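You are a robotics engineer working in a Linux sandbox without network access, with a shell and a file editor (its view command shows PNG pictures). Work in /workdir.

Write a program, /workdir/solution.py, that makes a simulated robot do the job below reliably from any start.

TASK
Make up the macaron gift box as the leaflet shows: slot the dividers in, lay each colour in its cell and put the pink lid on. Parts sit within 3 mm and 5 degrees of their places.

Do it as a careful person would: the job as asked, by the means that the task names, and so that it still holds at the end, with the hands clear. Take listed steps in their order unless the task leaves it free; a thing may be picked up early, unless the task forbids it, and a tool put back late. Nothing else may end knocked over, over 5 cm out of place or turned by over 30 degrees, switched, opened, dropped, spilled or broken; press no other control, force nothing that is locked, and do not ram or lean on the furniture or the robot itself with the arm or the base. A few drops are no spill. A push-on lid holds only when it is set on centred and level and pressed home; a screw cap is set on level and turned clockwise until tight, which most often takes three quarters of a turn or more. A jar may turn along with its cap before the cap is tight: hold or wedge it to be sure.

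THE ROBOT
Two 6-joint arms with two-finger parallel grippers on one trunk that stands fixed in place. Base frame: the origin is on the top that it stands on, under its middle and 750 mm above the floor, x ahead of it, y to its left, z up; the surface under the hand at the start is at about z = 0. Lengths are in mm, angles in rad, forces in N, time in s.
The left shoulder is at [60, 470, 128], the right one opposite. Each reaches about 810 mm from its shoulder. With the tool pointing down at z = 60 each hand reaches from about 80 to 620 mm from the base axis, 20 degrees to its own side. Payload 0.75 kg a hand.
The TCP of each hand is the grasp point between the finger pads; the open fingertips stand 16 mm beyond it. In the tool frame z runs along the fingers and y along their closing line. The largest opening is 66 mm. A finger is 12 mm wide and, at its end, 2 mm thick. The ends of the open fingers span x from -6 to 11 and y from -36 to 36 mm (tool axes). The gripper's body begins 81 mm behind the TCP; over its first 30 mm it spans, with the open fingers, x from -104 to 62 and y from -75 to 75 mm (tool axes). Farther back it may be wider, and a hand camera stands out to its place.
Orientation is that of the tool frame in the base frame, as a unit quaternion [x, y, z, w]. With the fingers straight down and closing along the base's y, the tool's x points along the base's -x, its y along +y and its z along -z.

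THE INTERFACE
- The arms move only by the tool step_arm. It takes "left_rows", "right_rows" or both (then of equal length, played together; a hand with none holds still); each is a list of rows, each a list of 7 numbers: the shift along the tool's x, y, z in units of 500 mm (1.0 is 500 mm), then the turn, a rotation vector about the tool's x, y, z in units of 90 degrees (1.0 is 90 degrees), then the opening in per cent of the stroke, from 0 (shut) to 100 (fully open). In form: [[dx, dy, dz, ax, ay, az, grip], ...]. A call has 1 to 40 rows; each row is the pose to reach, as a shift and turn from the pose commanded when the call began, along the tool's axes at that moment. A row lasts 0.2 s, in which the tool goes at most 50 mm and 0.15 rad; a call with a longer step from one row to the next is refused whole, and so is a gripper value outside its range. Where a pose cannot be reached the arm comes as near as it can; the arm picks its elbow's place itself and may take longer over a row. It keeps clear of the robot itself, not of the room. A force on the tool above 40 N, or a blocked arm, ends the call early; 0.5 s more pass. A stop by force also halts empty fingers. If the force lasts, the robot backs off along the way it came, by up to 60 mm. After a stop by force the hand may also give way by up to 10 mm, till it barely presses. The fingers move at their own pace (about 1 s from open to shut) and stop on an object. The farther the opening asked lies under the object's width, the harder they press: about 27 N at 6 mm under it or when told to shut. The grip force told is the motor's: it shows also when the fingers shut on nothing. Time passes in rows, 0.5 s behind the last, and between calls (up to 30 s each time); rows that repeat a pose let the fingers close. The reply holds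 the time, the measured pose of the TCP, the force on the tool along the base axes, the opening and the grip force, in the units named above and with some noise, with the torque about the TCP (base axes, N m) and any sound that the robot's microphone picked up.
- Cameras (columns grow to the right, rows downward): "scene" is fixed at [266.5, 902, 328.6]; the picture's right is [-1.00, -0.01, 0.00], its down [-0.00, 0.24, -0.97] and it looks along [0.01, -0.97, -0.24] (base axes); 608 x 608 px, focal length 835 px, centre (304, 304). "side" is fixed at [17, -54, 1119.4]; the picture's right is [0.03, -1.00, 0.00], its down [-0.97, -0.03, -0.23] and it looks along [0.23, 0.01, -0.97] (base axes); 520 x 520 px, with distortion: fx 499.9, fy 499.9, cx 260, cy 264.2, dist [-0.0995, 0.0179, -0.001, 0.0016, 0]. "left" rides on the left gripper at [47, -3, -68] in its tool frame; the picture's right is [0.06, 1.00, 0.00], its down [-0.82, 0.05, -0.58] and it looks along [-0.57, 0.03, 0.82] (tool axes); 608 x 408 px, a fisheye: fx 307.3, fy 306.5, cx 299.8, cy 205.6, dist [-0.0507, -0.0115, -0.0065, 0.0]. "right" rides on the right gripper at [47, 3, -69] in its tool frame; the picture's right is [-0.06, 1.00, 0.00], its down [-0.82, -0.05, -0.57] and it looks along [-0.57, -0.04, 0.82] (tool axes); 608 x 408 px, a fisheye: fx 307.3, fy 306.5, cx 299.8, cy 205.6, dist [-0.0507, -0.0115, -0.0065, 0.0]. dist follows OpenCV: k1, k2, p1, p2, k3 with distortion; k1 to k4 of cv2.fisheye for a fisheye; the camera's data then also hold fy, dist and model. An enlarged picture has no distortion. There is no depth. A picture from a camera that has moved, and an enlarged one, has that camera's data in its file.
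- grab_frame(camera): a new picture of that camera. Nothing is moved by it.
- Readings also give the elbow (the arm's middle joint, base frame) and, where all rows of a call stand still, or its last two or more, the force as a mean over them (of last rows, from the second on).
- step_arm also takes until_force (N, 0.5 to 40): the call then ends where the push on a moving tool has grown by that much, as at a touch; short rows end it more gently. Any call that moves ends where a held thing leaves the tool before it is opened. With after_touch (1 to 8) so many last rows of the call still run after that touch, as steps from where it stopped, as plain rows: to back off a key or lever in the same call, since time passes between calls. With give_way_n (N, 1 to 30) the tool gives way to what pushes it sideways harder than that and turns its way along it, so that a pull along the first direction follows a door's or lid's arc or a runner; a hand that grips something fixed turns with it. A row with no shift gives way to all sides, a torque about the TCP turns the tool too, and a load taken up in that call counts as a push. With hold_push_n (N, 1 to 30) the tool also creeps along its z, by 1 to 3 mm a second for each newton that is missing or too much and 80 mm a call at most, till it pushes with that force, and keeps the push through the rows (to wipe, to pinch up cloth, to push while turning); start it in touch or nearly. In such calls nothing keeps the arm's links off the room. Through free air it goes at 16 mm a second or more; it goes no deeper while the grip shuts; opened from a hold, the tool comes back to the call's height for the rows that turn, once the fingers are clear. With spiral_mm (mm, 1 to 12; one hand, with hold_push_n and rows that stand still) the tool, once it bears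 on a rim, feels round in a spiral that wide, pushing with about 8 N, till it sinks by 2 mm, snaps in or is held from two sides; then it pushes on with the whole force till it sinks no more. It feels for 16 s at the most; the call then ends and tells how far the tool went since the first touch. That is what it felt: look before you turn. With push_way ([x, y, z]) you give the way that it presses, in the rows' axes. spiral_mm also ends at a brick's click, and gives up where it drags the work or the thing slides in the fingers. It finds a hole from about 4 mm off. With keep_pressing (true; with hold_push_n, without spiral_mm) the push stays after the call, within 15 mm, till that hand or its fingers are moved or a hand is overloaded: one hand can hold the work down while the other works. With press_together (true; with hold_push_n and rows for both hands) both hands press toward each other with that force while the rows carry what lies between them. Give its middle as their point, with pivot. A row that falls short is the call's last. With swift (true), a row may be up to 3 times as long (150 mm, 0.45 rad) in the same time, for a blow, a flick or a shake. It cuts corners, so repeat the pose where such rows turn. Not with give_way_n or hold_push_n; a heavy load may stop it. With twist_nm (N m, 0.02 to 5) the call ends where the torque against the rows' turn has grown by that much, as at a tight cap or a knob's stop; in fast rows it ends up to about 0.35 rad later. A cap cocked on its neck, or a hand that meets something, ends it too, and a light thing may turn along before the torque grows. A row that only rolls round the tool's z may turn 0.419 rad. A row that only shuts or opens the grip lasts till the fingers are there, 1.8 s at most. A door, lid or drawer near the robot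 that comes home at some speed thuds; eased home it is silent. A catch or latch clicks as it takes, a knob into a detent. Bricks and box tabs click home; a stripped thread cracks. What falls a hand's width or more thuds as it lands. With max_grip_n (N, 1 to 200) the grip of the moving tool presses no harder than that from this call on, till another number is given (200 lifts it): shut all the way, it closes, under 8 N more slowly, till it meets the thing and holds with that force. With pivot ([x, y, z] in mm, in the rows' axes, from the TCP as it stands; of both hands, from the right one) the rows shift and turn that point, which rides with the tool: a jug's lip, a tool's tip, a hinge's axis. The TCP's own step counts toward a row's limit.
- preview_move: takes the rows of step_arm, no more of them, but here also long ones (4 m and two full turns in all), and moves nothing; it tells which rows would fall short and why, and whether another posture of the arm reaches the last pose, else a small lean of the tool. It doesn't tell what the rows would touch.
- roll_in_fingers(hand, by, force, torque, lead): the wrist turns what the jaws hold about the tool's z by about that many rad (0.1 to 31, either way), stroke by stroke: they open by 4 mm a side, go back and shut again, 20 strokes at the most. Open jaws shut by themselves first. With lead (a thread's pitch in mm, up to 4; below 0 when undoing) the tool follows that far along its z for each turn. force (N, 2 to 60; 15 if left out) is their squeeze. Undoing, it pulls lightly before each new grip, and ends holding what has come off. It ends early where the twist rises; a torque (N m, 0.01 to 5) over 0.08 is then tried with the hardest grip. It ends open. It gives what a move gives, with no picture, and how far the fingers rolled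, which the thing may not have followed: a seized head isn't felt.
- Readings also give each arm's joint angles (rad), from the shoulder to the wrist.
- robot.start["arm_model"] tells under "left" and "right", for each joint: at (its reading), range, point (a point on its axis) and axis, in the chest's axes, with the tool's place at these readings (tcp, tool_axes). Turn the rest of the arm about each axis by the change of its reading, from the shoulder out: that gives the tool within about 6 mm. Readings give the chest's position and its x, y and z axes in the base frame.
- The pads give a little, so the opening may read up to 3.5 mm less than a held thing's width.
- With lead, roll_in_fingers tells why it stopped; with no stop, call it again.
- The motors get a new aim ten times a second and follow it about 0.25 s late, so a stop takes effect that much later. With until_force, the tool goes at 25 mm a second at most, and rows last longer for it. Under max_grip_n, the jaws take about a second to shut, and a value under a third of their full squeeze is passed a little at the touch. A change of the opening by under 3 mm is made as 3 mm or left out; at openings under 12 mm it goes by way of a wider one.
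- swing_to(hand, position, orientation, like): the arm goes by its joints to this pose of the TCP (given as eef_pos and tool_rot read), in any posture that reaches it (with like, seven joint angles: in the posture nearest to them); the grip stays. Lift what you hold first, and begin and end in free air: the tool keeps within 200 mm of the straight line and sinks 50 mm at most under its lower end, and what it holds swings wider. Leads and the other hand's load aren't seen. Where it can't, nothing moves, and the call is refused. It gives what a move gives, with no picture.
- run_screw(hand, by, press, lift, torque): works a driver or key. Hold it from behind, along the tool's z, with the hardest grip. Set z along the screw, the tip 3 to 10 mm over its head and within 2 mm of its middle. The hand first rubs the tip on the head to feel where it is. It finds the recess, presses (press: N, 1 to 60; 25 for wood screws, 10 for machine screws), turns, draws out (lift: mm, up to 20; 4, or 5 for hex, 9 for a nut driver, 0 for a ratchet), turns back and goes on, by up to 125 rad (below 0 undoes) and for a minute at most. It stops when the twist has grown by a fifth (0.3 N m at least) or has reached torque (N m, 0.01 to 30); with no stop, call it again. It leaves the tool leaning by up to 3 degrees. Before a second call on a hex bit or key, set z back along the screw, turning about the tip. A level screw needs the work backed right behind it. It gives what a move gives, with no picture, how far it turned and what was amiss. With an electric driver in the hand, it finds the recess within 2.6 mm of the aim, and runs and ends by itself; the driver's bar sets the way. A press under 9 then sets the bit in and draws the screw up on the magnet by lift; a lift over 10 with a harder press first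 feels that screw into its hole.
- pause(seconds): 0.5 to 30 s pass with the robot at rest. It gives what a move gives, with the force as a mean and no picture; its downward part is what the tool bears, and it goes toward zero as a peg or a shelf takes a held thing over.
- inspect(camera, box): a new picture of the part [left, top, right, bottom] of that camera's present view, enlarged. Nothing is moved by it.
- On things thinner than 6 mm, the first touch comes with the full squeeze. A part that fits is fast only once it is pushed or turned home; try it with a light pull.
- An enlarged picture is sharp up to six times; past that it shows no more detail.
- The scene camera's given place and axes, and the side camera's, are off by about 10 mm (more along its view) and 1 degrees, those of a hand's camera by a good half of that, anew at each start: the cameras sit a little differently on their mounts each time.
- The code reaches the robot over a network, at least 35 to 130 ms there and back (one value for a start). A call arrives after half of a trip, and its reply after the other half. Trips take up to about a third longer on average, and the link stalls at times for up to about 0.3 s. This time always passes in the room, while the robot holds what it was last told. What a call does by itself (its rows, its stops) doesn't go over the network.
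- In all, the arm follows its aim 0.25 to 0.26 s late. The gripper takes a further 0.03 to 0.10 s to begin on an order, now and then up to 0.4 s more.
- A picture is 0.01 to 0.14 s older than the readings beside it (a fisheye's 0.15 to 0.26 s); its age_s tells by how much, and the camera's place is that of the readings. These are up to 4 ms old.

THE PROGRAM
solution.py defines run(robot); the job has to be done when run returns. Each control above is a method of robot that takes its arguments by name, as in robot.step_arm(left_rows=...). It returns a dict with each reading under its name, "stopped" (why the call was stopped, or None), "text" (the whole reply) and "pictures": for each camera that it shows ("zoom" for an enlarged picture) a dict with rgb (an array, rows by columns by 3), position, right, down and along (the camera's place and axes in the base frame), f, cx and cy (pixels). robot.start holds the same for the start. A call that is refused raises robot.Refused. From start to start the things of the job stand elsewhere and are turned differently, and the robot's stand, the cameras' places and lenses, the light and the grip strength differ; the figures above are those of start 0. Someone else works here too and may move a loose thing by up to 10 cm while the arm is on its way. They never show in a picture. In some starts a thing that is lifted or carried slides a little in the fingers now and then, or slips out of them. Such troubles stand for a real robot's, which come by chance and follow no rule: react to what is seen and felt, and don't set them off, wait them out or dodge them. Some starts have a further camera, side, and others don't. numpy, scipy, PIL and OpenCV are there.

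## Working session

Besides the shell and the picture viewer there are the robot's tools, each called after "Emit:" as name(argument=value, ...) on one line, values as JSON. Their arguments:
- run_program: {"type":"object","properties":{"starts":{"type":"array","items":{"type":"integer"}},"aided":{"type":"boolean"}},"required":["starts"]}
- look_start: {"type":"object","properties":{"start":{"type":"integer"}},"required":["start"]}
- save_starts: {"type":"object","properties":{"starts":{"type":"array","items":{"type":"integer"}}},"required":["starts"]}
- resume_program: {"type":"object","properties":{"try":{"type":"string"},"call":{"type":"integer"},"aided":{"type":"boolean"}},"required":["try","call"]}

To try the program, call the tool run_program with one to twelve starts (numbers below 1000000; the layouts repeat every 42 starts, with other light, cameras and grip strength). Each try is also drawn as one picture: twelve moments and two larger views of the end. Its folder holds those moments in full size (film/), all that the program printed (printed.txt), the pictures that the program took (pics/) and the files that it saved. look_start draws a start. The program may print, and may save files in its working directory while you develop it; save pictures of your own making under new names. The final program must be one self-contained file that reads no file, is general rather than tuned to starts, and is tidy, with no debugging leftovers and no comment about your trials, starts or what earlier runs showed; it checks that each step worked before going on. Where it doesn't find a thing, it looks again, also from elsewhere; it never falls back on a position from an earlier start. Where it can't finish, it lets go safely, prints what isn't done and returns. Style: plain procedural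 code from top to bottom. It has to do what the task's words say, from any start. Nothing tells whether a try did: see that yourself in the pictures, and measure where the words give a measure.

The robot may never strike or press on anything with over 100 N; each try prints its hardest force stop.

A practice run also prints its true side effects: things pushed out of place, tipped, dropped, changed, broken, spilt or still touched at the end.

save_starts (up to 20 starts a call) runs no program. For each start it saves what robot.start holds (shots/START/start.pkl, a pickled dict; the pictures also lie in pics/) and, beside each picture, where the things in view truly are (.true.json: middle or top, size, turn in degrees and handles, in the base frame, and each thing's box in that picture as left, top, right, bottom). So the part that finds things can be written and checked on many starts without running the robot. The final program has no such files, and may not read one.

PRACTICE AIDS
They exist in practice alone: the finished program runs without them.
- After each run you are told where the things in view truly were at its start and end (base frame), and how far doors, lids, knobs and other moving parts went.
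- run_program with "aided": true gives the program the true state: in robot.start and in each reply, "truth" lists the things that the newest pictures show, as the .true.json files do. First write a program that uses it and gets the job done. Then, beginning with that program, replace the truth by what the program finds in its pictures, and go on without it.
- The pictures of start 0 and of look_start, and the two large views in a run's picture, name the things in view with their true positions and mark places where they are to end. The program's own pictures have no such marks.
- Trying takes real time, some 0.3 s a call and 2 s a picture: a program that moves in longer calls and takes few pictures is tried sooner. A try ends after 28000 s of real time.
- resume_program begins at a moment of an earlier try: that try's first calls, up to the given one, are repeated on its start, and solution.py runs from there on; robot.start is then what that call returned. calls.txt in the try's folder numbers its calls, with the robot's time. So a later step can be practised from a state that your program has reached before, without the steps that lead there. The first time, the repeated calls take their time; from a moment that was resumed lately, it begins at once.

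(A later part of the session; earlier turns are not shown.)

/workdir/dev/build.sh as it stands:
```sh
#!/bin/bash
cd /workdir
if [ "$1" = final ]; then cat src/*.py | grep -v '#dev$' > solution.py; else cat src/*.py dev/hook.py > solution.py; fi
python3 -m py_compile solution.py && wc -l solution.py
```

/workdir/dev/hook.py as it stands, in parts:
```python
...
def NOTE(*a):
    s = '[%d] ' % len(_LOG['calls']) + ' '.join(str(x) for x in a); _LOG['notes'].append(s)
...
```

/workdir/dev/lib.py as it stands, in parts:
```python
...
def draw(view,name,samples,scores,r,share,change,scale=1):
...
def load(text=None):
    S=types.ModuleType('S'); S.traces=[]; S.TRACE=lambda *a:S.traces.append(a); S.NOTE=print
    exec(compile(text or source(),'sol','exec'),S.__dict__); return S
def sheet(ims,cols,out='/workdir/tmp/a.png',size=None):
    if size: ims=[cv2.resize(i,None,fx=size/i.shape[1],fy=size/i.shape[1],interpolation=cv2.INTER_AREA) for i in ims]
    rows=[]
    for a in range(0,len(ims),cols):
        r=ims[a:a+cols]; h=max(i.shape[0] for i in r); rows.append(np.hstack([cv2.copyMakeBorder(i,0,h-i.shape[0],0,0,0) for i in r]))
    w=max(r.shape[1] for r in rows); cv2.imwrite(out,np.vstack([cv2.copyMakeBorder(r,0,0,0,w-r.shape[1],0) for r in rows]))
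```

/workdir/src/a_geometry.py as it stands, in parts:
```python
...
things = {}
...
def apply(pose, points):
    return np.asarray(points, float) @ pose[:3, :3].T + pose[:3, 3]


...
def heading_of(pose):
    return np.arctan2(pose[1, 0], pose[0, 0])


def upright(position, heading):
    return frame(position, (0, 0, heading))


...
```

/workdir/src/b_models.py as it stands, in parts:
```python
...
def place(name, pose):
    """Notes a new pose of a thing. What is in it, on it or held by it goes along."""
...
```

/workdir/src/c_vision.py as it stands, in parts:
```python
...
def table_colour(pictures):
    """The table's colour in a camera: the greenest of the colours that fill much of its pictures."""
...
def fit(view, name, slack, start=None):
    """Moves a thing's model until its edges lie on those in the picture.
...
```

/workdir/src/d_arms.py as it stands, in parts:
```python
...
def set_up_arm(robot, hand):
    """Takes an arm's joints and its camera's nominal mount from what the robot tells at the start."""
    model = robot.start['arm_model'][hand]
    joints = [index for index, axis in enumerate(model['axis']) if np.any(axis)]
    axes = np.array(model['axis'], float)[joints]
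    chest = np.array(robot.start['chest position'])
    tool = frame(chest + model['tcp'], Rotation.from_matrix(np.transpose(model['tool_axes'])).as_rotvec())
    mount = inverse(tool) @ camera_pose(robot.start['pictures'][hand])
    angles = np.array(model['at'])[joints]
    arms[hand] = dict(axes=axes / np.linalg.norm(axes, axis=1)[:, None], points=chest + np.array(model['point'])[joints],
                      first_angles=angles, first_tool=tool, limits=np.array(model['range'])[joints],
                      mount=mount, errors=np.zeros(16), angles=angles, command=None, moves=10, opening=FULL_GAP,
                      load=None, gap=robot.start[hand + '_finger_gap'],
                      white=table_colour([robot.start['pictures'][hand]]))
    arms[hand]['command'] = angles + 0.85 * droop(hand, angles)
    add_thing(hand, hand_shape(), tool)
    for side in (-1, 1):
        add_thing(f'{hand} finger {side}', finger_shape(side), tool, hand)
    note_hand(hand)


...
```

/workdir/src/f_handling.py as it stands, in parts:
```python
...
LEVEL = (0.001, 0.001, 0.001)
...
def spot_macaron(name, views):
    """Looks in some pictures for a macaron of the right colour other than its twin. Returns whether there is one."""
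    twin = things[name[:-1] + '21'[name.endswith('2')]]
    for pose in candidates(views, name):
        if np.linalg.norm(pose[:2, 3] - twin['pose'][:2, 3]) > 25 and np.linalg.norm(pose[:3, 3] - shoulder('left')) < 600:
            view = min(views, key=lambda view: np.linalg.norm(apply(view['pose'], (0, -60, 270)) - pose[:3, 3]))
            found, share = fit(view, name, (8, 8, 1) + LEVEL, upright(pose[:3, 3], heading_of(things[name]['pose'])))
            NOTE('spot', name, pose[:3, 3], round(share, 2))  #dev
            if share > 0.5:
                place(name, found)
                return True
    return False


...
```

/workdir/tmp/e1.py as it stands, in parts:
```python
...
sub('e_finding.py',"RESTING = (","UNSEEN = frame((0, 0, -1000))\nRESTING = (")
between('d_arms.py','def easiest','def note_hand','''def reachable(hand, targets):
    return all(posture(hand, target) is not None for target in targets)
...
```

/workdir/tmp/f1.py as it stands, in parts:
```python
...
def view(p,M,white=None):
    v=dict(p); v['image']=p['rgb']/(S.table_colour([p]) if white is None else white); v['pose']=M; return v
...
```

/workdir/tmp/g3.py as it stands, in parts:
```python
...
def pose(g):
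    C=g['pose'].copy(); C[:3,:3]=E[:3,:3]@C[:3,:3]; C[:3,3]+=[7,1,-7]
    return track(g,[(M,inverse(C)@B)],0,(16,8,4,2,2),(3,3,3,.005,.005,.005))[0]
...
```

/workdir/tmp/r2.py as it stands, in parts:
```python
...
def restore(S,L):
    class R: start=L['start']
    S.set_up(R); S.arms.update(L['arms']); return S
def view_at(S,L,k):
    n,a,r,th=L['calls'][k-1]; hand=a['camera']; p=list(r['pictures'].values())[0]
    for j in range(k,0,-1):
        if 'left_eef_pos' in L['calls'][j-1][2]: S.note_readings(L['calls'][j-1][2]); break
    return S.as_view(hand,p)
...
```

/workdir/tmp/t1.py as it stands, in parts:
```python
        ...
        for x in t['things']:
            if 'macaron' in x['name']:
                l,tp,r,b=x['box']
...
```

View /workdir/tmp/a.png

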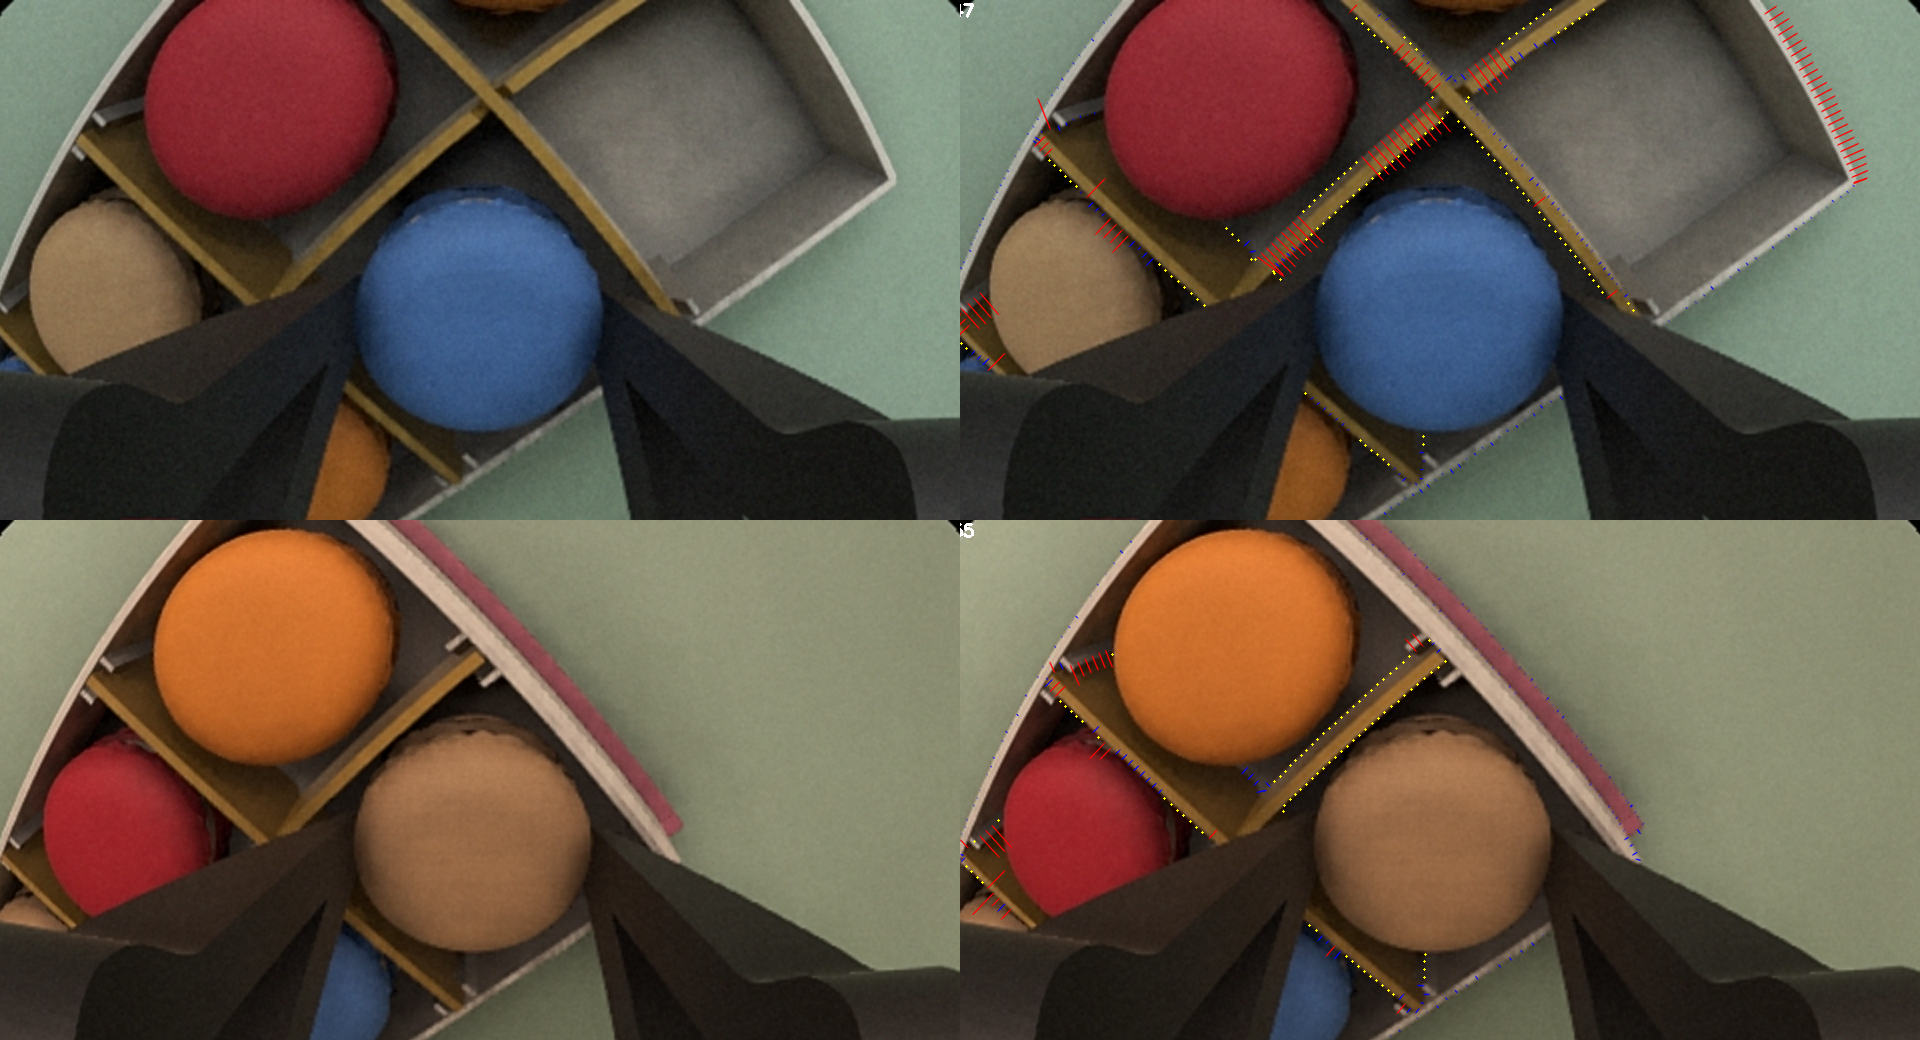

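```bash
cd /workdir && sed -i "s/if 'macaron' in x\['name'\]:/if 'macaron' in x['name'] and 'box' in x:/" tmp/t1.py && python3 tmp/t1.py
```

```text
red macaron 77 [[0.14, 1.17, 1.29], [0.06, 0.24, 0.27], [0.57, 0.68, 1.35]]
orange macaron 78 [[0.14, 0.58, 0.62], [-0.7, -0.6, 0.1], [0.99, 1.19, 1.41]]
blue macaron 66 [[-0.28, -0.22, 0.16], [0.04, 0.48, 0.52], [0.71, 0.92, 1.37]]
beige macaron 60 [[0.14, 0.33, 0.36], [-0.21, -0.16, 0.12], [0.83, 1.23, 1.6]]
black macaron 24 [[0.16, 0.19, 0.2], [0.07, 0.08, 0.09], [0.45, 0.49, 0.78]]
numpy/_core/fromnumeric.py:3860: RuntimeWarning: Mean of empty slice.
  return _methods._mean(a, axis=axis, dtype=dtype,
numpy/_core/_methods.py:136: RuntimeWarning: invalid value encountered in divide
  ret = um.true_divide(
```

View /workdir/tmp/a.png

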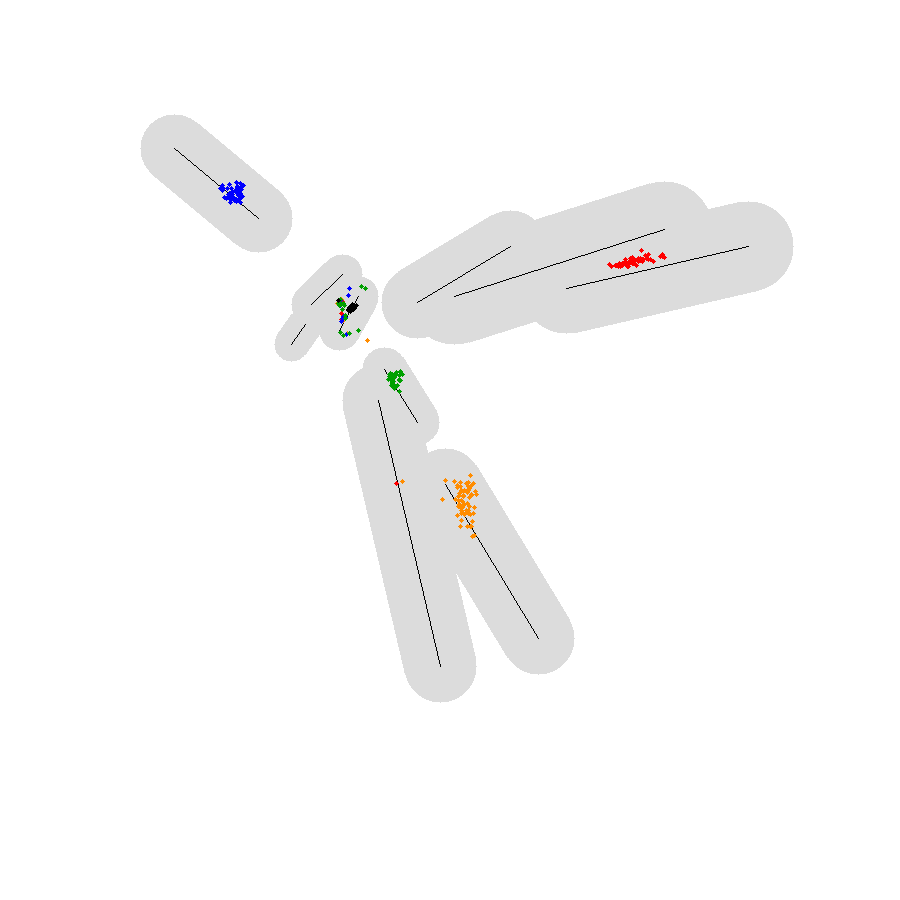

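```bash
cd /workdir && python3 - <<'EOF'
import sys; sys.path.insert(0,'/workdir/tmp'); from ed import *
sub('d_arms.py',"load=None, gap=robot.start[hand + '_finger_gap'],\n                      white=table_colour([robot.start['pictures'][hand]]))","load=None, gap=robot.start[hand + '_finger_gap'], white=np.ones(3, np.float32))")
sub('f_handling.py','''            view = min(views, key=lambda view: np.linalg.norm(apply(view['pose'], (0, -60, 270)) - pose[:3, 3]))
            found, share = fit(view, name, (8, 8, 1) + LEVEL, upright(pose[:3, 3], heading_of(things[name]['pose'])))
            NOTE('spot', name, pose[:3, 3], round(share, 2))  #dev
            if share > 0.5:
                place(name, found)
                return True
''','''            for view in sorted(views, key=lambda view: np.linalg.norm((view['pose'] - pose)[:3, 3]))[:3]:
                found, share = fit(view, name, (8, 8, 1) + LEVEL, upright(pose[:3, 3], heading_of(things[name]['pose'])))
                NOTE('spot', name, pose[:3, 3], round(share, 2))  #dev
                if share > 0.6:
                    place(name, found)
                    return True
''')
EOF
cat > tmp/t1.py <<'EOF'
import sys; sys.path.insert(0,'/workdir/tmp'); from r3 import *
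import warnings; warnings.simplefilter('ignore')
S=load(); ims=[]
for s in range(32):
    st=pickle.load(open(f'shots/{s}/start.pkl','rb'))
    for cam in ('left','right'):
        w=S.table_colour([st['pictures'][cam]])
        if np.isnan(w).any(): print(s,cam); ims.append(st['pictures'][cam]['rgb'][...,::-1])
L=log('011_start5'); S=restore(load(),L)
ks=[i+1 for i,(n,a,r,_) in enumerate(L['calls']) if a.get('camera')=='left'][:4]
views=[view_at(S,L,k) for k in ks]
S.spot_macaron('blue macaron 1',views); ims+=[draw(*t) for t in S.traces]
sheet(ims,3)
EOF
python3 tmp/t1.py
```

```text
spot blue macaron 1 [372. 232.   4.] 0
spot blue macaron 1 [372. 232.   4.] 1.0
```

View /workdir/tmp/a.png

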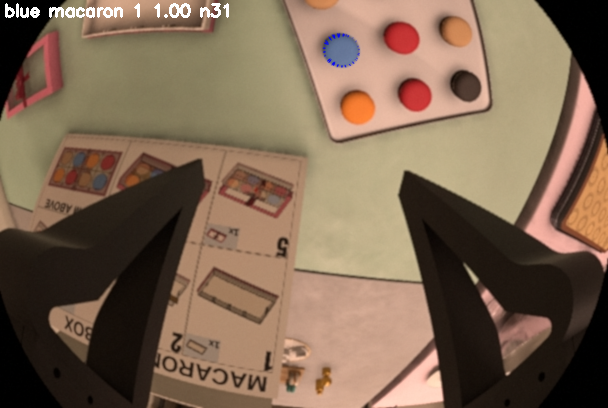

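```bash
cd /workdir && dev/build.sh
```

```text
1475 solution.py
```

Emit:
run_program(starts=[2,3,4,5,6,7])

```text
start 2: the program ran to its end; ended at 663 s after 408 calls; force stops 0; side effects: none; picture: runs/017_start2/film.png
truly, at the start (base frame, mm): gift box middle [344.0, -16.0, 13.0], turned 180.0 degrees; long divider middle [315.0, -219.0, 20.0], turned -67.0 degrees; short divider middle [227.0, -256.0, 20.0], turned -67.0 degrees; short divider middle [256.0, -243.0, 20.0], turned -67.0 degrees; short divider middle [286.0, -231.0, 20.0], turned -67.0 degrees; red macaron middle [279.0, 275.0, 17.0], turned -76.0 degrees; orange macaron middle [367.0, 222.0, 17.0], turned -39.0 degrees; blue macaron middle [191.0, 328.0, 17.0], turned -2.0 degrees; beige macaron middle [225.0, 187.0, 17.0], turned 35.0 degrees; blue macaron middle [296.0, 204.0, 17.0], turned -65.0 degrees; beige macaron middle [261.0, 346.0, 17.0], turned -28.0 degrees; red macaron middle [350.0, 293.0, 17.0], turned 9.0 degrees; orange macaron middle [208.0, 258.0, 17.0], turned 46.0 degrees; gift box lid middle [479.0, -381.0, 26.0], turned -108.0 degrees; square tray middle [279.0, 275.0, 6.0], turned -76.0 degrees; black macaron middle [332.0, 363.0, 17.0], turned -76.0 degrees
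truly, at the end (base frame, mm): gift box middle [234.0, -21.0, 13.0], turned -165.0 degrees; long divider middle [234.0, -22.0, 16.0], turned 15.0 degrees; short divider middle [185.0, -34.0, 16.0], turned -75.0 degrees; short divider middle [282.0, -9.0, 16.0], turned -75.0 degrees; short divider middle [234.0, -21.0, 16.0], turned -75.0 degrees; red macaron middle [167.0, -65.0, 17.0], turned -107.0 degrees; orange macaron middle [299.0, 21.0, 17.0], turned -69.0 degrees; blue macaron middle [154.0, -16.0, 17.0], turned 27.0 degrees; beige macaron middle [313.0, -26.0, 17.0], turned 34.0 degrees; blue macaron middle [264.0, -38.0, 17.0], turned -81.0 degrees; beige macaron middle [204.0, -4.0, 17.0], turned -74.0 degrees; red macaron middle [251.0, 10.0, 17.0], turned -37.0 degrees; orange macaron middle [216.0, -52.0, 17.0], turned 30.0 degrees; gift box lid middle [234.0, -21.0, 32.0], turned 14.0 degrees; black macaron middle [332.0, 363.0, 17.0], turned -76.0 degrees; square tray middle [279.0, 275.0, 6.0], turned -76.0 degrees
The gift box is made up.

start 3: the program ran to its end; ended at 694 s after 413 calls; force stops 0; side effects: none; picture: runs/017_start3/film.png
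truly, at the start (base frame, mm): gift box middle [332.0, -12.0, 13.0], turned -162.0 degrees; long divider middle [363.0, -288.0, 20.0], turned -96.0 degrees; short divider middle [267.0, -278.0, 20.0], turned -96.0 degrees; short divider middle [299.0, -281.0, 20.0], turned -96.0 degrees; short divider middle [331.0, -285.0, 20.0], turned -96.0 degrees; red macaron middle [349.0, 223.0, 17.0], turned -85.0 degrees; orange macaron middle [428.0, 156.0, 17.0], turned -48.0 degrees; blue macaron middle [270.0, 289.0, 17.0], turned -11.0 degrees; beige macaron middle [282.0, 144.0, 17.0], turned 26.0 degrees; blue macaron middle [355.0, 150.0, 17.0], turned -74.0 degrees; beige macaron middle [342.0, 295.0, 17.0], turned -37.0 degrees; red macaron middle [421.0, 229.0, 17.0], turned 0.0 degrees; orange macaron middle [276.0, 216.0, 17.0], turned 37.0 degrees; gift box lid middle [524.0, -379.0, 26.0], turned 161.0 degrees; square tray middle [349.0, 223.0, 6.0], turned -85.0 degrees; black macaron middle [415.0, 302.0, 17.0], turned -85.0 degrees
truly, at the end (base frame, mm): gift box middle [228.0, -18.0, 13.0], turned -165.0 degrees; long divider middle [228.0, -18.0, 16.0], turned 15.0 degrees; short divider middle [180.0, -31.0, 16.0], turned -75.0 degrees; short divider middle [276.0, -5.0, 16.0], turned -75.0 degrees; short divider middle [228.0, -18.0, 16.0], turned -75.0 degrees; red macaron middle [161.0, -62.0, 17.0], turned -116.0 degrees; orange macaron middle [210.0, -49.0, 17.0], turned -78.0 degrees; blue macaron middle [148.0, -13.0, 17.0], turned 3.0 degrees; beige macaron middle [307.0, -23.0, 17.0], turned 11.0 degrees; blue macaron middle [258.0, -36.0, 17.0], turned -105.0 degrees; beige macaron middle [197.0, 0.0, 17.0], turned -83.0 degrees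; red macaron middle [246.0, 12.0, 17.0], turned -31.0 degrees; orange macaron middle [294.0, 25.0, 17.0], turned 21.0 degrees; gift box lid middle [228.0, -18.0, 32.0], turned 14.0 degrees; divider rack middle [316.0, -283.0, 8.0], turned -96.0 degrees; black macaron middle [415.0, 302.0, 17.0], turned -85.0 degrees
The gift box is made up.

start 4: the program ran to its end; ended at 339 s after 123 calls; force stops 0; side effects: none; picture: runs/017_start4/film.png
truly, at the start (base frame, mm): gift box middle [266.0, -76.0, 13.0], turned 4.0 degrees; long divider middle [195.0, -304.0, 20.0], turned -123.0 degrees; short divider middle [114.0, -252.0, 20.0], turned -123.0 degrees; short divider middle [141.0, -269.0, 20.0], turned -123.0 degrees; short divider middle [168.0, -287.0, 20.0], turned -123.0 degrees; red macaron middle [188.0, 229.0, 17.0], turned -95.0 degrees; orange macaron middle [254.0, 150.0, 17.0], turned -58.0 degrees; blue macaron middle [122.0, 309.0, 17.0], turned -21.0 degrees; beige macaron middle [109.0, 163.0, 17.0], turned 16.0 degrees; blue macaron middle [181.0, 157.0, 17.0], turned -84.0 degrees; beige macaron middle [195.0, 302.0, 17.0], turned -47.0 degrees; red macaron middle [261.0, 222.0, 17.0], turned -10.0 degrees; orange macaron middle [116.0, 236.0, 17.0], turned 27.0 degrees; gift box lid middle [433.0, -368.0, 26.0], turned -108.0 degrees; black macaron middle [268.0, 295.0, 17.0], turned -95.0 degrees; square tray middle [188.0, 229.0, 6.0], turned -95.0 degrees
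truly, at the end (base frame, mm): gift box middle [216.0, -11.0, 13.0], turned 15.0 degrees; long divider middle [195.0, -304.0, 20.0], turned -123.0 degrees; short divider middle [114.0, -252.0, 20.0], turned -123.0 degrees; short divider middle [141.0, -269.0, 20.0], turned -123.0 degrees; short divider middle [168.0, -287.0, 20.0], turned -123.0 degrees; red macaron middle [188.0, 229.0, 17.0], turned -95.0 degrees; orange macaron middle [254.0, 150.0, 17.0], turned -58.0 degrees; blue macaron middle [122.0, 309.0, 17.0], turned -21.0 degrees; beige macaron middle [109.0, 163.0, 17.0], turned 16.0 degrees; blue macaron middle [181.0, 157.0, 17.0], turned -84.0 degrees; beige macaron middle [195.0, 302.0, 17.0], turned -47.0 degrees; red macaron middle [261.0, 222.0, 17.0], turned -10.0 degrees; orange macaron middle [116.0, 236.0, 17.0], turned 27.0 degrees; gift box lid middle [433.0, -368.0, 26.0], turned -108.0 degrees; black macaron middle [268.0, 295.0, 17.0], turned -95.0 degrees; divider rack middle [154.0, -278.0, 8.0], turned -123.0 degrees
Trouble: the long divider is out of reach.
Trouble: the long divider is out of reach.
Trouble: the long divider is out of reach.
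Trouble: the long divider is out of reach.
Trouble: the long divider is out of reach.
Trouble: the long divider is out of reach.
Not done: the long divider, the short divider 1, the short divider 2, the short divider 3, the blue macaron 1, the beige macaron 1, the red macaron 1, the orange macaron 1, the red macaron 2, the orange macaron 2, the blue macaron 2, the beige macaron 2, the lid.

start 5: the program ran to its end; ended at 443 s after 199 calls; force stops 0; side effects: none; picture: runs/017_start5/film.png
truly, at the start (base frame, mm): gift box middle [303.0, -23.0, 13.0], turned 87.0 degrees; long divider middle [230.0, -272.0, 20.0], turned -110.0 degrees; short divider middle [139.0, -240.0, 20.0], turned -110.0 degrees; short divider middle [169.0, -251.0, 20.0], turned -110.0 degrees; short divider middle [199.0, -261.0, 20.0], turned -110.0 degrees; red macaron middle [336.0, 300.0, 17.0], turned -64.0 degrees; orange macaron middle [433.0, 267.0, 17.0], turned -27.0 degrees; blue macaron middle [238.0, 333.0, 17.0], turned 10.0 degrees; beige macaron middle [302.0, 202.0, 17.0], turned 47.0 degrees; blue macaron middle [368.0, 234.0, 17.0], turned -53.0 degrees; beige macaron middle [304.0, 365.0, 17.0], turned -16.0 degrees; red macaron middle [401.0, 332.0, 17.0], turned 21.0 degrees; orange macaron middle [270.0, 268.0, 17.0], turned 58.0 degrees; gift box lid middle [396.0, -314.0, 26.0], turned 101.0 degrees; divider rack middle [184.0, -256.0, 8.0], turned -110.0 degrees; square tray middle [336.0, 300.0, 6.0], turned -64.0 degrees
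truly, at the end (base frame, mm): gift box middle [220.0, -14.0, 13.0], turned 15.0 degrees; long divider middle [219.0, -14.0, 16.0], turned 15.0 degrees; short divider middle [139.0, -240.0, 20.0], turned -110.0 degrees; short divider middle [268.0, -1.0, 16.0], turned -75.0 degrees; short divider middle [220.0, -14.0, 16.0], turned -75.0 degrees; red macaron middle [336.0, 300.0, 17.0], turned -64.0 degrees; orange macaron middle [433.0, 267.0, 17.0], turned -27.0 degrees; blue macaron middle [238.0, 333.0, 17.0], turned 10.0 degrees; beige macaron middle [302.0, 202.0, 17.0], turned 47.0 degrees; blue macaron middle [368.0, 234.0, 17.0], turned -53.0 degrees; beige macaron middle [304.0, 365.0, 17.0], turned -16.0 degrees; red macaron middle [401.0, 332.0, 17.0], turned 21.0 degrees; orange macaron middle [270.0, 268.0, 17.0], turned 58.0 degrees; gift box lid middle [396.0, -314.0, 26.0], turned 101.0 degrees; black macaron middle [369.0, 398.0, 17.0], turned -64.0 degrees; square tray middle [336.0, 300.0, 6.0], turned -64.0 degrees
Trouble: the short divider 3 is out of reach.
Trouble: the short divider 3 is out of reach.
Trouble: the short divider 3 is out of reach.
Trouble: the short divider 3 is out of reach.
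Trouble: the short divider 3 is out of reach.
Trouble: the short divider 3 is out of reach.
Not done: the short divider 3, the blue macaron 1, the beige macaron 1, the red macaron 1, the orange macaron 1, the red macaron 2, the orange macaron 2, the blue macaron 2, the beige macaron 2, the lid.

start 6: the program ran to its end; ended at 771 s after 474 calls; force stops 0; side effects: none; picture: runs/017_start6/film.png
truly, at the start (base frame, mm): gift box middle [395.0, -51.0, 13.0], turned -90.0 degrees; long divider middle [283.0, -223.0, 20.0], turned -89.0 degrees; short divider middle [187.0, -224.0, 20.0], turned -89.0 degrees; short divider middle [219.0, -223.0, 20.0], turned -89.0 degrees; short divider middle [251.0, -223.0, 20.0], turned -89.0 degrees; red macaron middle [231.0, 236.0, 17.0], turned -103.0 degrees; orange macaron middle [284.0, 148.0, 17.0], turned -66.0 degrees; blue macaron middle [177.0, 324.0, 17.0], turned -29.0 degrees; beige macaron middle [143.0, 182.0, 17.0], turned 8.0 degrees; blue macaron middle [214.0, 165.0, 17.0], turned -92.0 degrees; beige macaron middle [248.0, 307.0, 17.0], turned -55.0 degrees; red macaron middle [302.0, 219.0, 17.0], turned -18.0 degrees; orange macaron middle [160.0, 253.0, 17.0], turned 19.0 degrees; gift box lid middle [488.0, -355.0, 26.0], turned -101.0 degrees; divider rack middle [235.0, -223.0, 8.0], turned -89.0 degrees; black macaron middle [319.0, 290.0, 17.0], turned -103.0 degrees
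truly, at the end (base frame, mm): gift box middle [228.0, -21.0, 13.0], turned 15.0 degrees; long divider middle [229.0, -20.0, 16.0], turned 15.0 degrees; short divider middle [277.0, -8.0, 16.0], turned -75.0 degrees; short divider middle [180.0, -33.0, 16.0], turned -75.0 degrees; short divider middle [228.0, -21.0, 16.0], turned -75.0 degrees; red macaron middle [295.0, 22.0, 17.0], turned -120.0 degrees; orange macaron middle [246.0, 9.0, 17.0], turned -82.0 degrees; blue macaron middle [306.0, -26.0, 17.0], turned -5.0 degrees; beige macaron middle [259.0, -39.0, 17.0], turned 37.0 degrees; blue macaron middle [197.0, -3.0, 17.0], turned -95.0 degrees; beige macaron middle [149.0, -16.0, 17.0], turned -176.0 degrees; red macaron middle [210.0, -51.0, 17.0], turned -50.0 degrees; orange macaron middle [161.0, -64.0, 17.0], turned 3.0 degrees; gift box lid middle [228.0, -21.0, 32.0], turned 15.0 degrees; black macaron middle [319.0, 290.0, 17.0], turned -103.0 degrees; square tray middle [231.0, 236.0, 6.0], turned -103.0 degrees
Trouble: the lid does not sit on the box.
The gift box is made up.

start 7: the program ran to its end; ended at 482 s after 240 calls; force stops 0; side effects: none; picture: runs/017_start7/film.png
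truly, at the start (base frame, mm): gift box middle [208.0, -128.0, 13.0], turned -16.0 degrees; long divider middle [322.0, -335.0, 20.0], turned -70.0 degrees; short divider middle [232.0, -369.0, 20.0], turned -70.0 degrees; short divider middle [262.0, -358.0, 20.0], turned -70.0 degrees; short divider middle [292.0, -347.0, 20.0], turned -70.0 degrees; red macaron middle [396.0, 158.0, 17.0], turned -81.0 degrees; orange macaron middle [479.0, 97.0, 17.0], turned -44.0 degrees; blue macaron middle [313.0, 220.0, 17.0], turned -7.0 degrees; beige macaron middle [335.0, 75.0, 17.0], turned 30.0 degrees; blue macaron middle [407.0, 86.0, 17.0], turned -70.0 degrees; beige macaron middle [385.0, 230.0, 17.0], turned -33.0 degrees; red macaron middle [468.0, 169.0, 17.0], turned 4.0 degrees; orange macaron middle [324.0, 147.0, 17.0], turned 41.0 degrees; gift box lid middle [537.0, -359.0, 26.0], turned 142.0 degrees; square tray middle [396.0, 158.0, 6.0], turned -81.0 degrees; divider rack middle [277.0, -352.0, 8.0], turned -70.0 degrees
truly, at the end (base frame, mm): gift box middle [193.0, 7.0, 13.0], turned -31.0 degrees; long divider middle [193.0, 7.0, 16.0], turned -31.0 degrees; short divider middle [232.0, -369.0, 20.0], turned -70.0 degrees; short divider middle [262.0, -358.0, 20.0], turned -70.0 degrees; short divider middle [292.0, -347.0, 20.0], turned -70.0 degrees; red macaron middle [396.0, 158.0, 17.0], turned -81.0 degrees; orange macaron middle [479.0, 97.0, 17.0], turned -44.0 degrees; blue macaron middle [313.0, 220.0, 17.0], turned -7.0 degrees; beige macaron middle [335.0, 75.0, 17.0], turned 30.0 degrees; blue macaron middle [407.0, 86.0, 17.0], turned -70.0 degrees; beige macaron middle [385.0, 230.0, 17.0], turned -33.0 degrees; red macaron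 middle [468.0, 169.0, 17.0], turned 4.0 degrees; orange macaron middle [324.0, 147.0, 17.0], turned 41.0 degrees; gift box lid middle [537.0, -359.0, 26.0], turned 142.0 degrees; divider rack middle [277.0, -352.0, 8.0], turned -70.0 degrees; black macaron middle [457.0, 241.0, 17.0], turned -81.0 degrees
Trouble: the box is still out of reach.
Trouble: the box is still out of reach.
Trouble: the box is still out of reach.
Trouble: the box is still out of reach.
Trouble: the box is still out of reach.
Trouble: the box is still out of reach.
Not done: the short divider 1, the short divider 2, the short divider 3, the blue macaron 1, the beige macaron 1, the red macaron 1, the orange macaron 1, the red macaron 2, the orange macaron 2, the blue macaron 2, the beige macaron 2, the lid.
```

```bash
cd /workdir; grep -E 'no post|cut|TROUB|box move' runs/017_start4/notes.txt | head -8; grep -E 'no post|cut|TROUB|box move' runs/017_start5/notes.txt | head -6;  grep -E 'no post|cut|TROUB|box move' runs/017_start7/notes.txt | head -8; for s in 2 3 6; do echo == $s; grep -E 'again|left at|lies|cpu|no post|cut|\] lid |TROUB' runs/017_start$s/notes.txt | cut -c1-110; done
```

```text
[2] cut short right stopped in row 12 (right hand): the arm was blocked (upper arm on something outside); the commanded pose is now the measured one 
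[39] cut short right stopped in row 8 (right hand): the arm was blocked (upper arm on something outside); the commanded pose is now the measured one 
[64] cut short right stopped in row 8 (right hand): the arm was blocked; the commanded pose is now the measured one 
[69] box move right [268.02 -76.57  -0.32] [220. -10.   0.] 15.0 541.6983750495208
[90] cut short right stopped in row 10 (right hand): the arm was blocked (upper arm on something outside); the commanded pose is now the measured one 
[90] TROUBLE the long divider is out of reach
[96] cut short right stopped in row 10 (right hand): the arm was blocked (upper arm on something outside); the commanded pose is now the measured one 
[96] TROUBLE the long divider is out of reach
[45] cut short right stopped in row 7 (right hand): the arm was blocked (upper arm on something outside); the commanded pose is now the measured one 
[50] box move right [312.35 -23.37  -0.86] [220. -10.   0.] 15.0 541.5959280854224
[166] cut short right stopped in row 9 (right hand): the arm was blocked (upper arm on something outside); the commanded pose is now the measured one 
[166] TROUBLE the short divider 3 is out of reach
[172] cut short right stopped in row 9 (right hand): the arm was blocked (upper arm on something outside); the commanded pose is now the measured one 
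[172] TROUBLE the short divider 3 is out of reach
[49] box move right [ 214.68 -126.8    -0.58] [200.  10.   0.] -30.0 553.6047118697616
[105] box move left [195.95  14.18  -4.38] [200.  10.   0.] -30.0 553.6047118697616
[122] TROUBLE the box is still out of reach
[129] box move left [198.22   8.91   0.6 ] [200.  10.   0.] -30.0 553.6047118697616
[145] TROUBLE the box is still out of reach
[152] box move left [198.4    7.79   0.37] [200.  10.   0.] -30.0 553.6047118697616
[168] TROUBLE the box is still out of reach
[175] box move left [198.51   7.97   0.46] [200.  10.   0.] -30.0 553.6047118697616
== 2
[102] left at True [ 0.7  -0.17]
[129] left at True [0.26 0.1 ]
[156] left at True [0.69 0.75]
[188] left at True [-0.69  0.35]
[212] lies (-75, 25) [-0.94  0.19  0.22]
[234] lies (-25, 25) [ 0.09 -0.59  0.07]
[257] lies (25, 25) [-0.19  0.92  0.17]
[279] lies (75, 25) [-0.55 -0.63  0.15]
[302] lies (-75, -25) [-0.93 -0.21  0.2 ]
[325] lies (-25, -25) [ 0.48 -0.9   0.01]
[351] lies (25, -25) [-0.24  0.85  0.18]
[374] lies (75, -25) [ 0.27 -0.41  0.17]
[389] lid (np.float64(1.5796830862635005), np.float64(45.208802145981956))
[391] lid (np.float64(0.3892116793658431), np.float64(29.52383343259825))
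[393] lid (np.float64(0.7797971785470921), np.float64(12.723235492305767))
[395] lid (np.float64(1.417072441172806), np.float64(1.0195924274146293))
[397] lid (np.float64(1.6186966049142129), np.float64(1.0298984252139125))
[399] lid (np.float64(1.3153477482127514), np.float64(1.1055045431435295))
[404] lid (np.float64(1.2430122464785285), np.float64(0.901207223546457))
[408] cpu 82
== 3
[95] left at True [ 0.58 -0.87]
[122] left at True [-0.06 -0.01]
[149] left at True [-0.42  0.37]
[183] left at True [-0.29 -0.05]
[210] lies (-75, 25) [-0.56 -0.06  0.15]
[235] lies (-25, 25) [-0.37 -0.28  0.2 ]
[257] lies (25, 25) [ 0.36 -1.07  0.15]
[281] lies (75, 25) [ 0.22 -0.01  0.15]
[303] lies (-75, -25) [-0.44 -0.66  0.2 ]
[325] lies (-25, -25) [-0.28 -0.83  0.15]
[356] lies (25, -25) [-0.1  -0.45  0.18]
[377] lies (75, -25) [-0.25 -0.29  0.22]
[394] lid (np.float64(2.2537025957207675), np.float64(45.15169485797858))
[396] lid (np.float64(0.6992126630834434), np.float64(29.82707342740617))
[398] lid (np.float64(0.2869963559968909), np.float64(12.683346765809636))
[400] lid (np.float64(0.8328927687536662), np.float64(0.8210994222787992))
[402] lid (np.float64(1.1350719827293148), np.float64(0.9355997967717189))
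[404] lid (np.float64(0.8607794362895049), np.float64(0.9196388809434736))
[409] lid (np.float64(0.682186635583804), np.float64(0.6941131671995991))
[413] cpu 79
== 6
[94] left at True [ 0.28 -0.68]
[124] left at True [0.22 0.92]
[156] left at True [0.05 0.3 ]
[192] left at True [-0.38  0.96]
[217] lies (-75, 25) [ 1.65 -0.3   0.3 ]
[239] lies (-25, 25) [0.77 0.56 0.4 ]
[260] lies (25, 25) [0.28 0.27 0.19]
[282] lies (75, 25) [1.11 0.12 0.07]
[303] lies (-75, -25) [0.5  0.61 0.27]
[328] lies (-25, -25) [0.49 0.74 0.13]
[349] lies (25, -25) [1.77 0.74 0.29]
[364] lies (25, -25) [1.19 0.01 1.3 ]
[387] lies (75, -25) [ 1.85 -0.12  0.35]
[401] lies (75, -25) [0.58 0.28 1.39]
[416] lid (np.float64(3.2269388546281874), np.float64(40.534527019982264))
[421] lid (np.float64(1.1827093192459301), np.float64(29.04616254146044))
[423] lid (np.float64(0.5025148444097169), np.float64(13.005041761080152))
[425] lid (np.float64(1.7773004135147872), np.float64(1.700169460580668))
[427] lid (np.float64(0.7727543860449373), np.float64(1.034571144833552))
[429] lid (np.float64(0.8592137215614173), np.float64(1.4162650939142012))
[434] lid (np.float64(2.6922454710314696), np.float64(1.8867477841285858))
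[434] TROUBLE the lid does not sit on the box
[454] lid (np.float64(1.8923500517176137), np.float64(44.843407029504064))
[456] lid (np.float64(1.4154602697206187), np.float64(29.40971808665927))
[458] lid (np.float64(0.7170425084578369), np.float64(12.790593566589347))
[460] lid (np.float64(1.0648773194660706), np.float64(1.0879049563278547))
[462] lid (np.float64(1.145360991971856), np.float64(1.7507917064978507))
[464] lid (np.float64(0.803505298638612), np.float64(2.929992260405802))
[469] lid (np.float64(1.7750380885590005), np.float64(1.2127007671642271))
[474] cpu 91
```

```bash
cd /workdir && python3 - <<'EOF'
import sys; sys.path.insert(0,'/workdir/dev'); from show import *
import os
for run in ('017_start4','017_start5'):
    L=log(run)
    for i,(n,a,r,_) in enumerate(L['calls']):
        if r.get('stopped') and i<170 and (run[-1]=='5' or i<92): print(run,i+1,r['right_eef_pos'],r['right_joint angles'],r['right_elbow'],r['right_force'])
ims=[]
for s in (4,5):
    st=pickle.load(open(f'shots/{s}/start.pkl','rb')); print(st['pictures'].keys())
    for c in ('scene','side'):
        if c in st['pictures']: ims.append(st['pictures'][c]['rgb'][...,::-1])
sheet(ims,2,size=760)
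print(st['arm_model']['right'])
EOF
```

```text
017_start4 2 [233.6, -333.4, 267.3] [0.668, -0.44, 0.0, 1.869, -0.002, 1.724, 0.698] [2.0, -516.1, 424.8] [0.3, 0.3, -0.1]
017_start4 39 [189.1, -285.9, 153.2] [0.972, -0.374, 0.0, 2.203, -0.016, 1.367, -1.887] [29.9, -515.1, 429.0] [1.5, 1.8, -2.8]
017_start4 64 [244.6, -340.9, 229.1] [0.651, -0.447, 0.0, 2.004, -0.045, 1.581, 0.695] [-0.1, -516.0, 423.9] [-0.6, -1.4, -0.4]
017_start4 90 [229.0, -366.2, 136.3] [0.583, -0.476, 0.0, 2.337, -0.033, 1.304, -0.035] [-10.9, -516.0, 422.1] [-2.6, -0.5, -1.2]
017_start5 45 [247.3, -356.8, 224.7] [0.583, -0.459, 0.0, 2.028, -0.044, 1.581, 0.574] [-7.0, -514.0, 423.1] [0.3, 0.5, -0.3]
017_start5 166 [236.3, -374.7, 164.4] [0.529, -0.487, 0.0, 2.25, -0.033, 1.41, 0.063] [-16.0, -514.1, 421.1] [-0.7, -0.7, -1.9]
dict_keys(['scene', 'right', 'left', 'side'])
dict_keys(['scene', 'right', 'left', 'side'])
{'at': [1.09694, 0.53093, 0.0, 0.869, 0.00105, 1.76505, 1.08856], 'range': [[-3.05433, 3.05433], [-1.81514, 1.22173], [0.0, 0.0], [0.03491, 3.10669], [-3.05433, 3.05433], [-1.8326, 2.19911], [-3.05433, 3.05433]], 'point': [[60.0, -470.0, -48.0], [60.0, -470.0, 0.0], [60.0, -470.0, 0.0], [152.7, -289.2, 228.6], [242.7, -113.8, 262.6], [287.6, -26.1, 279.6], [286.4, -28.2, 174.9]], 'axis': [[0.0, 0.0, 1.0], [-0.8898, 0.4563, 0.0], [0.0, 0.0, 0.0], [-0.8898, 0.4563, 0.0], [0.4497, 0.8769, 0.1701], [-0.8899, 0.4562, 0.001], [-0.0115, -0.0203, -0.9997]], 'slides': [False, False, False, False, False, False, False], 'tcp': [285.4, -30.1, 79.9], 'tool_axes': [[-0.9999, -0.0076, 0.0108], [-0.0078, 0.9998, -0.0202], [-0.0107, -0.0203, -0.9997]]}
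```

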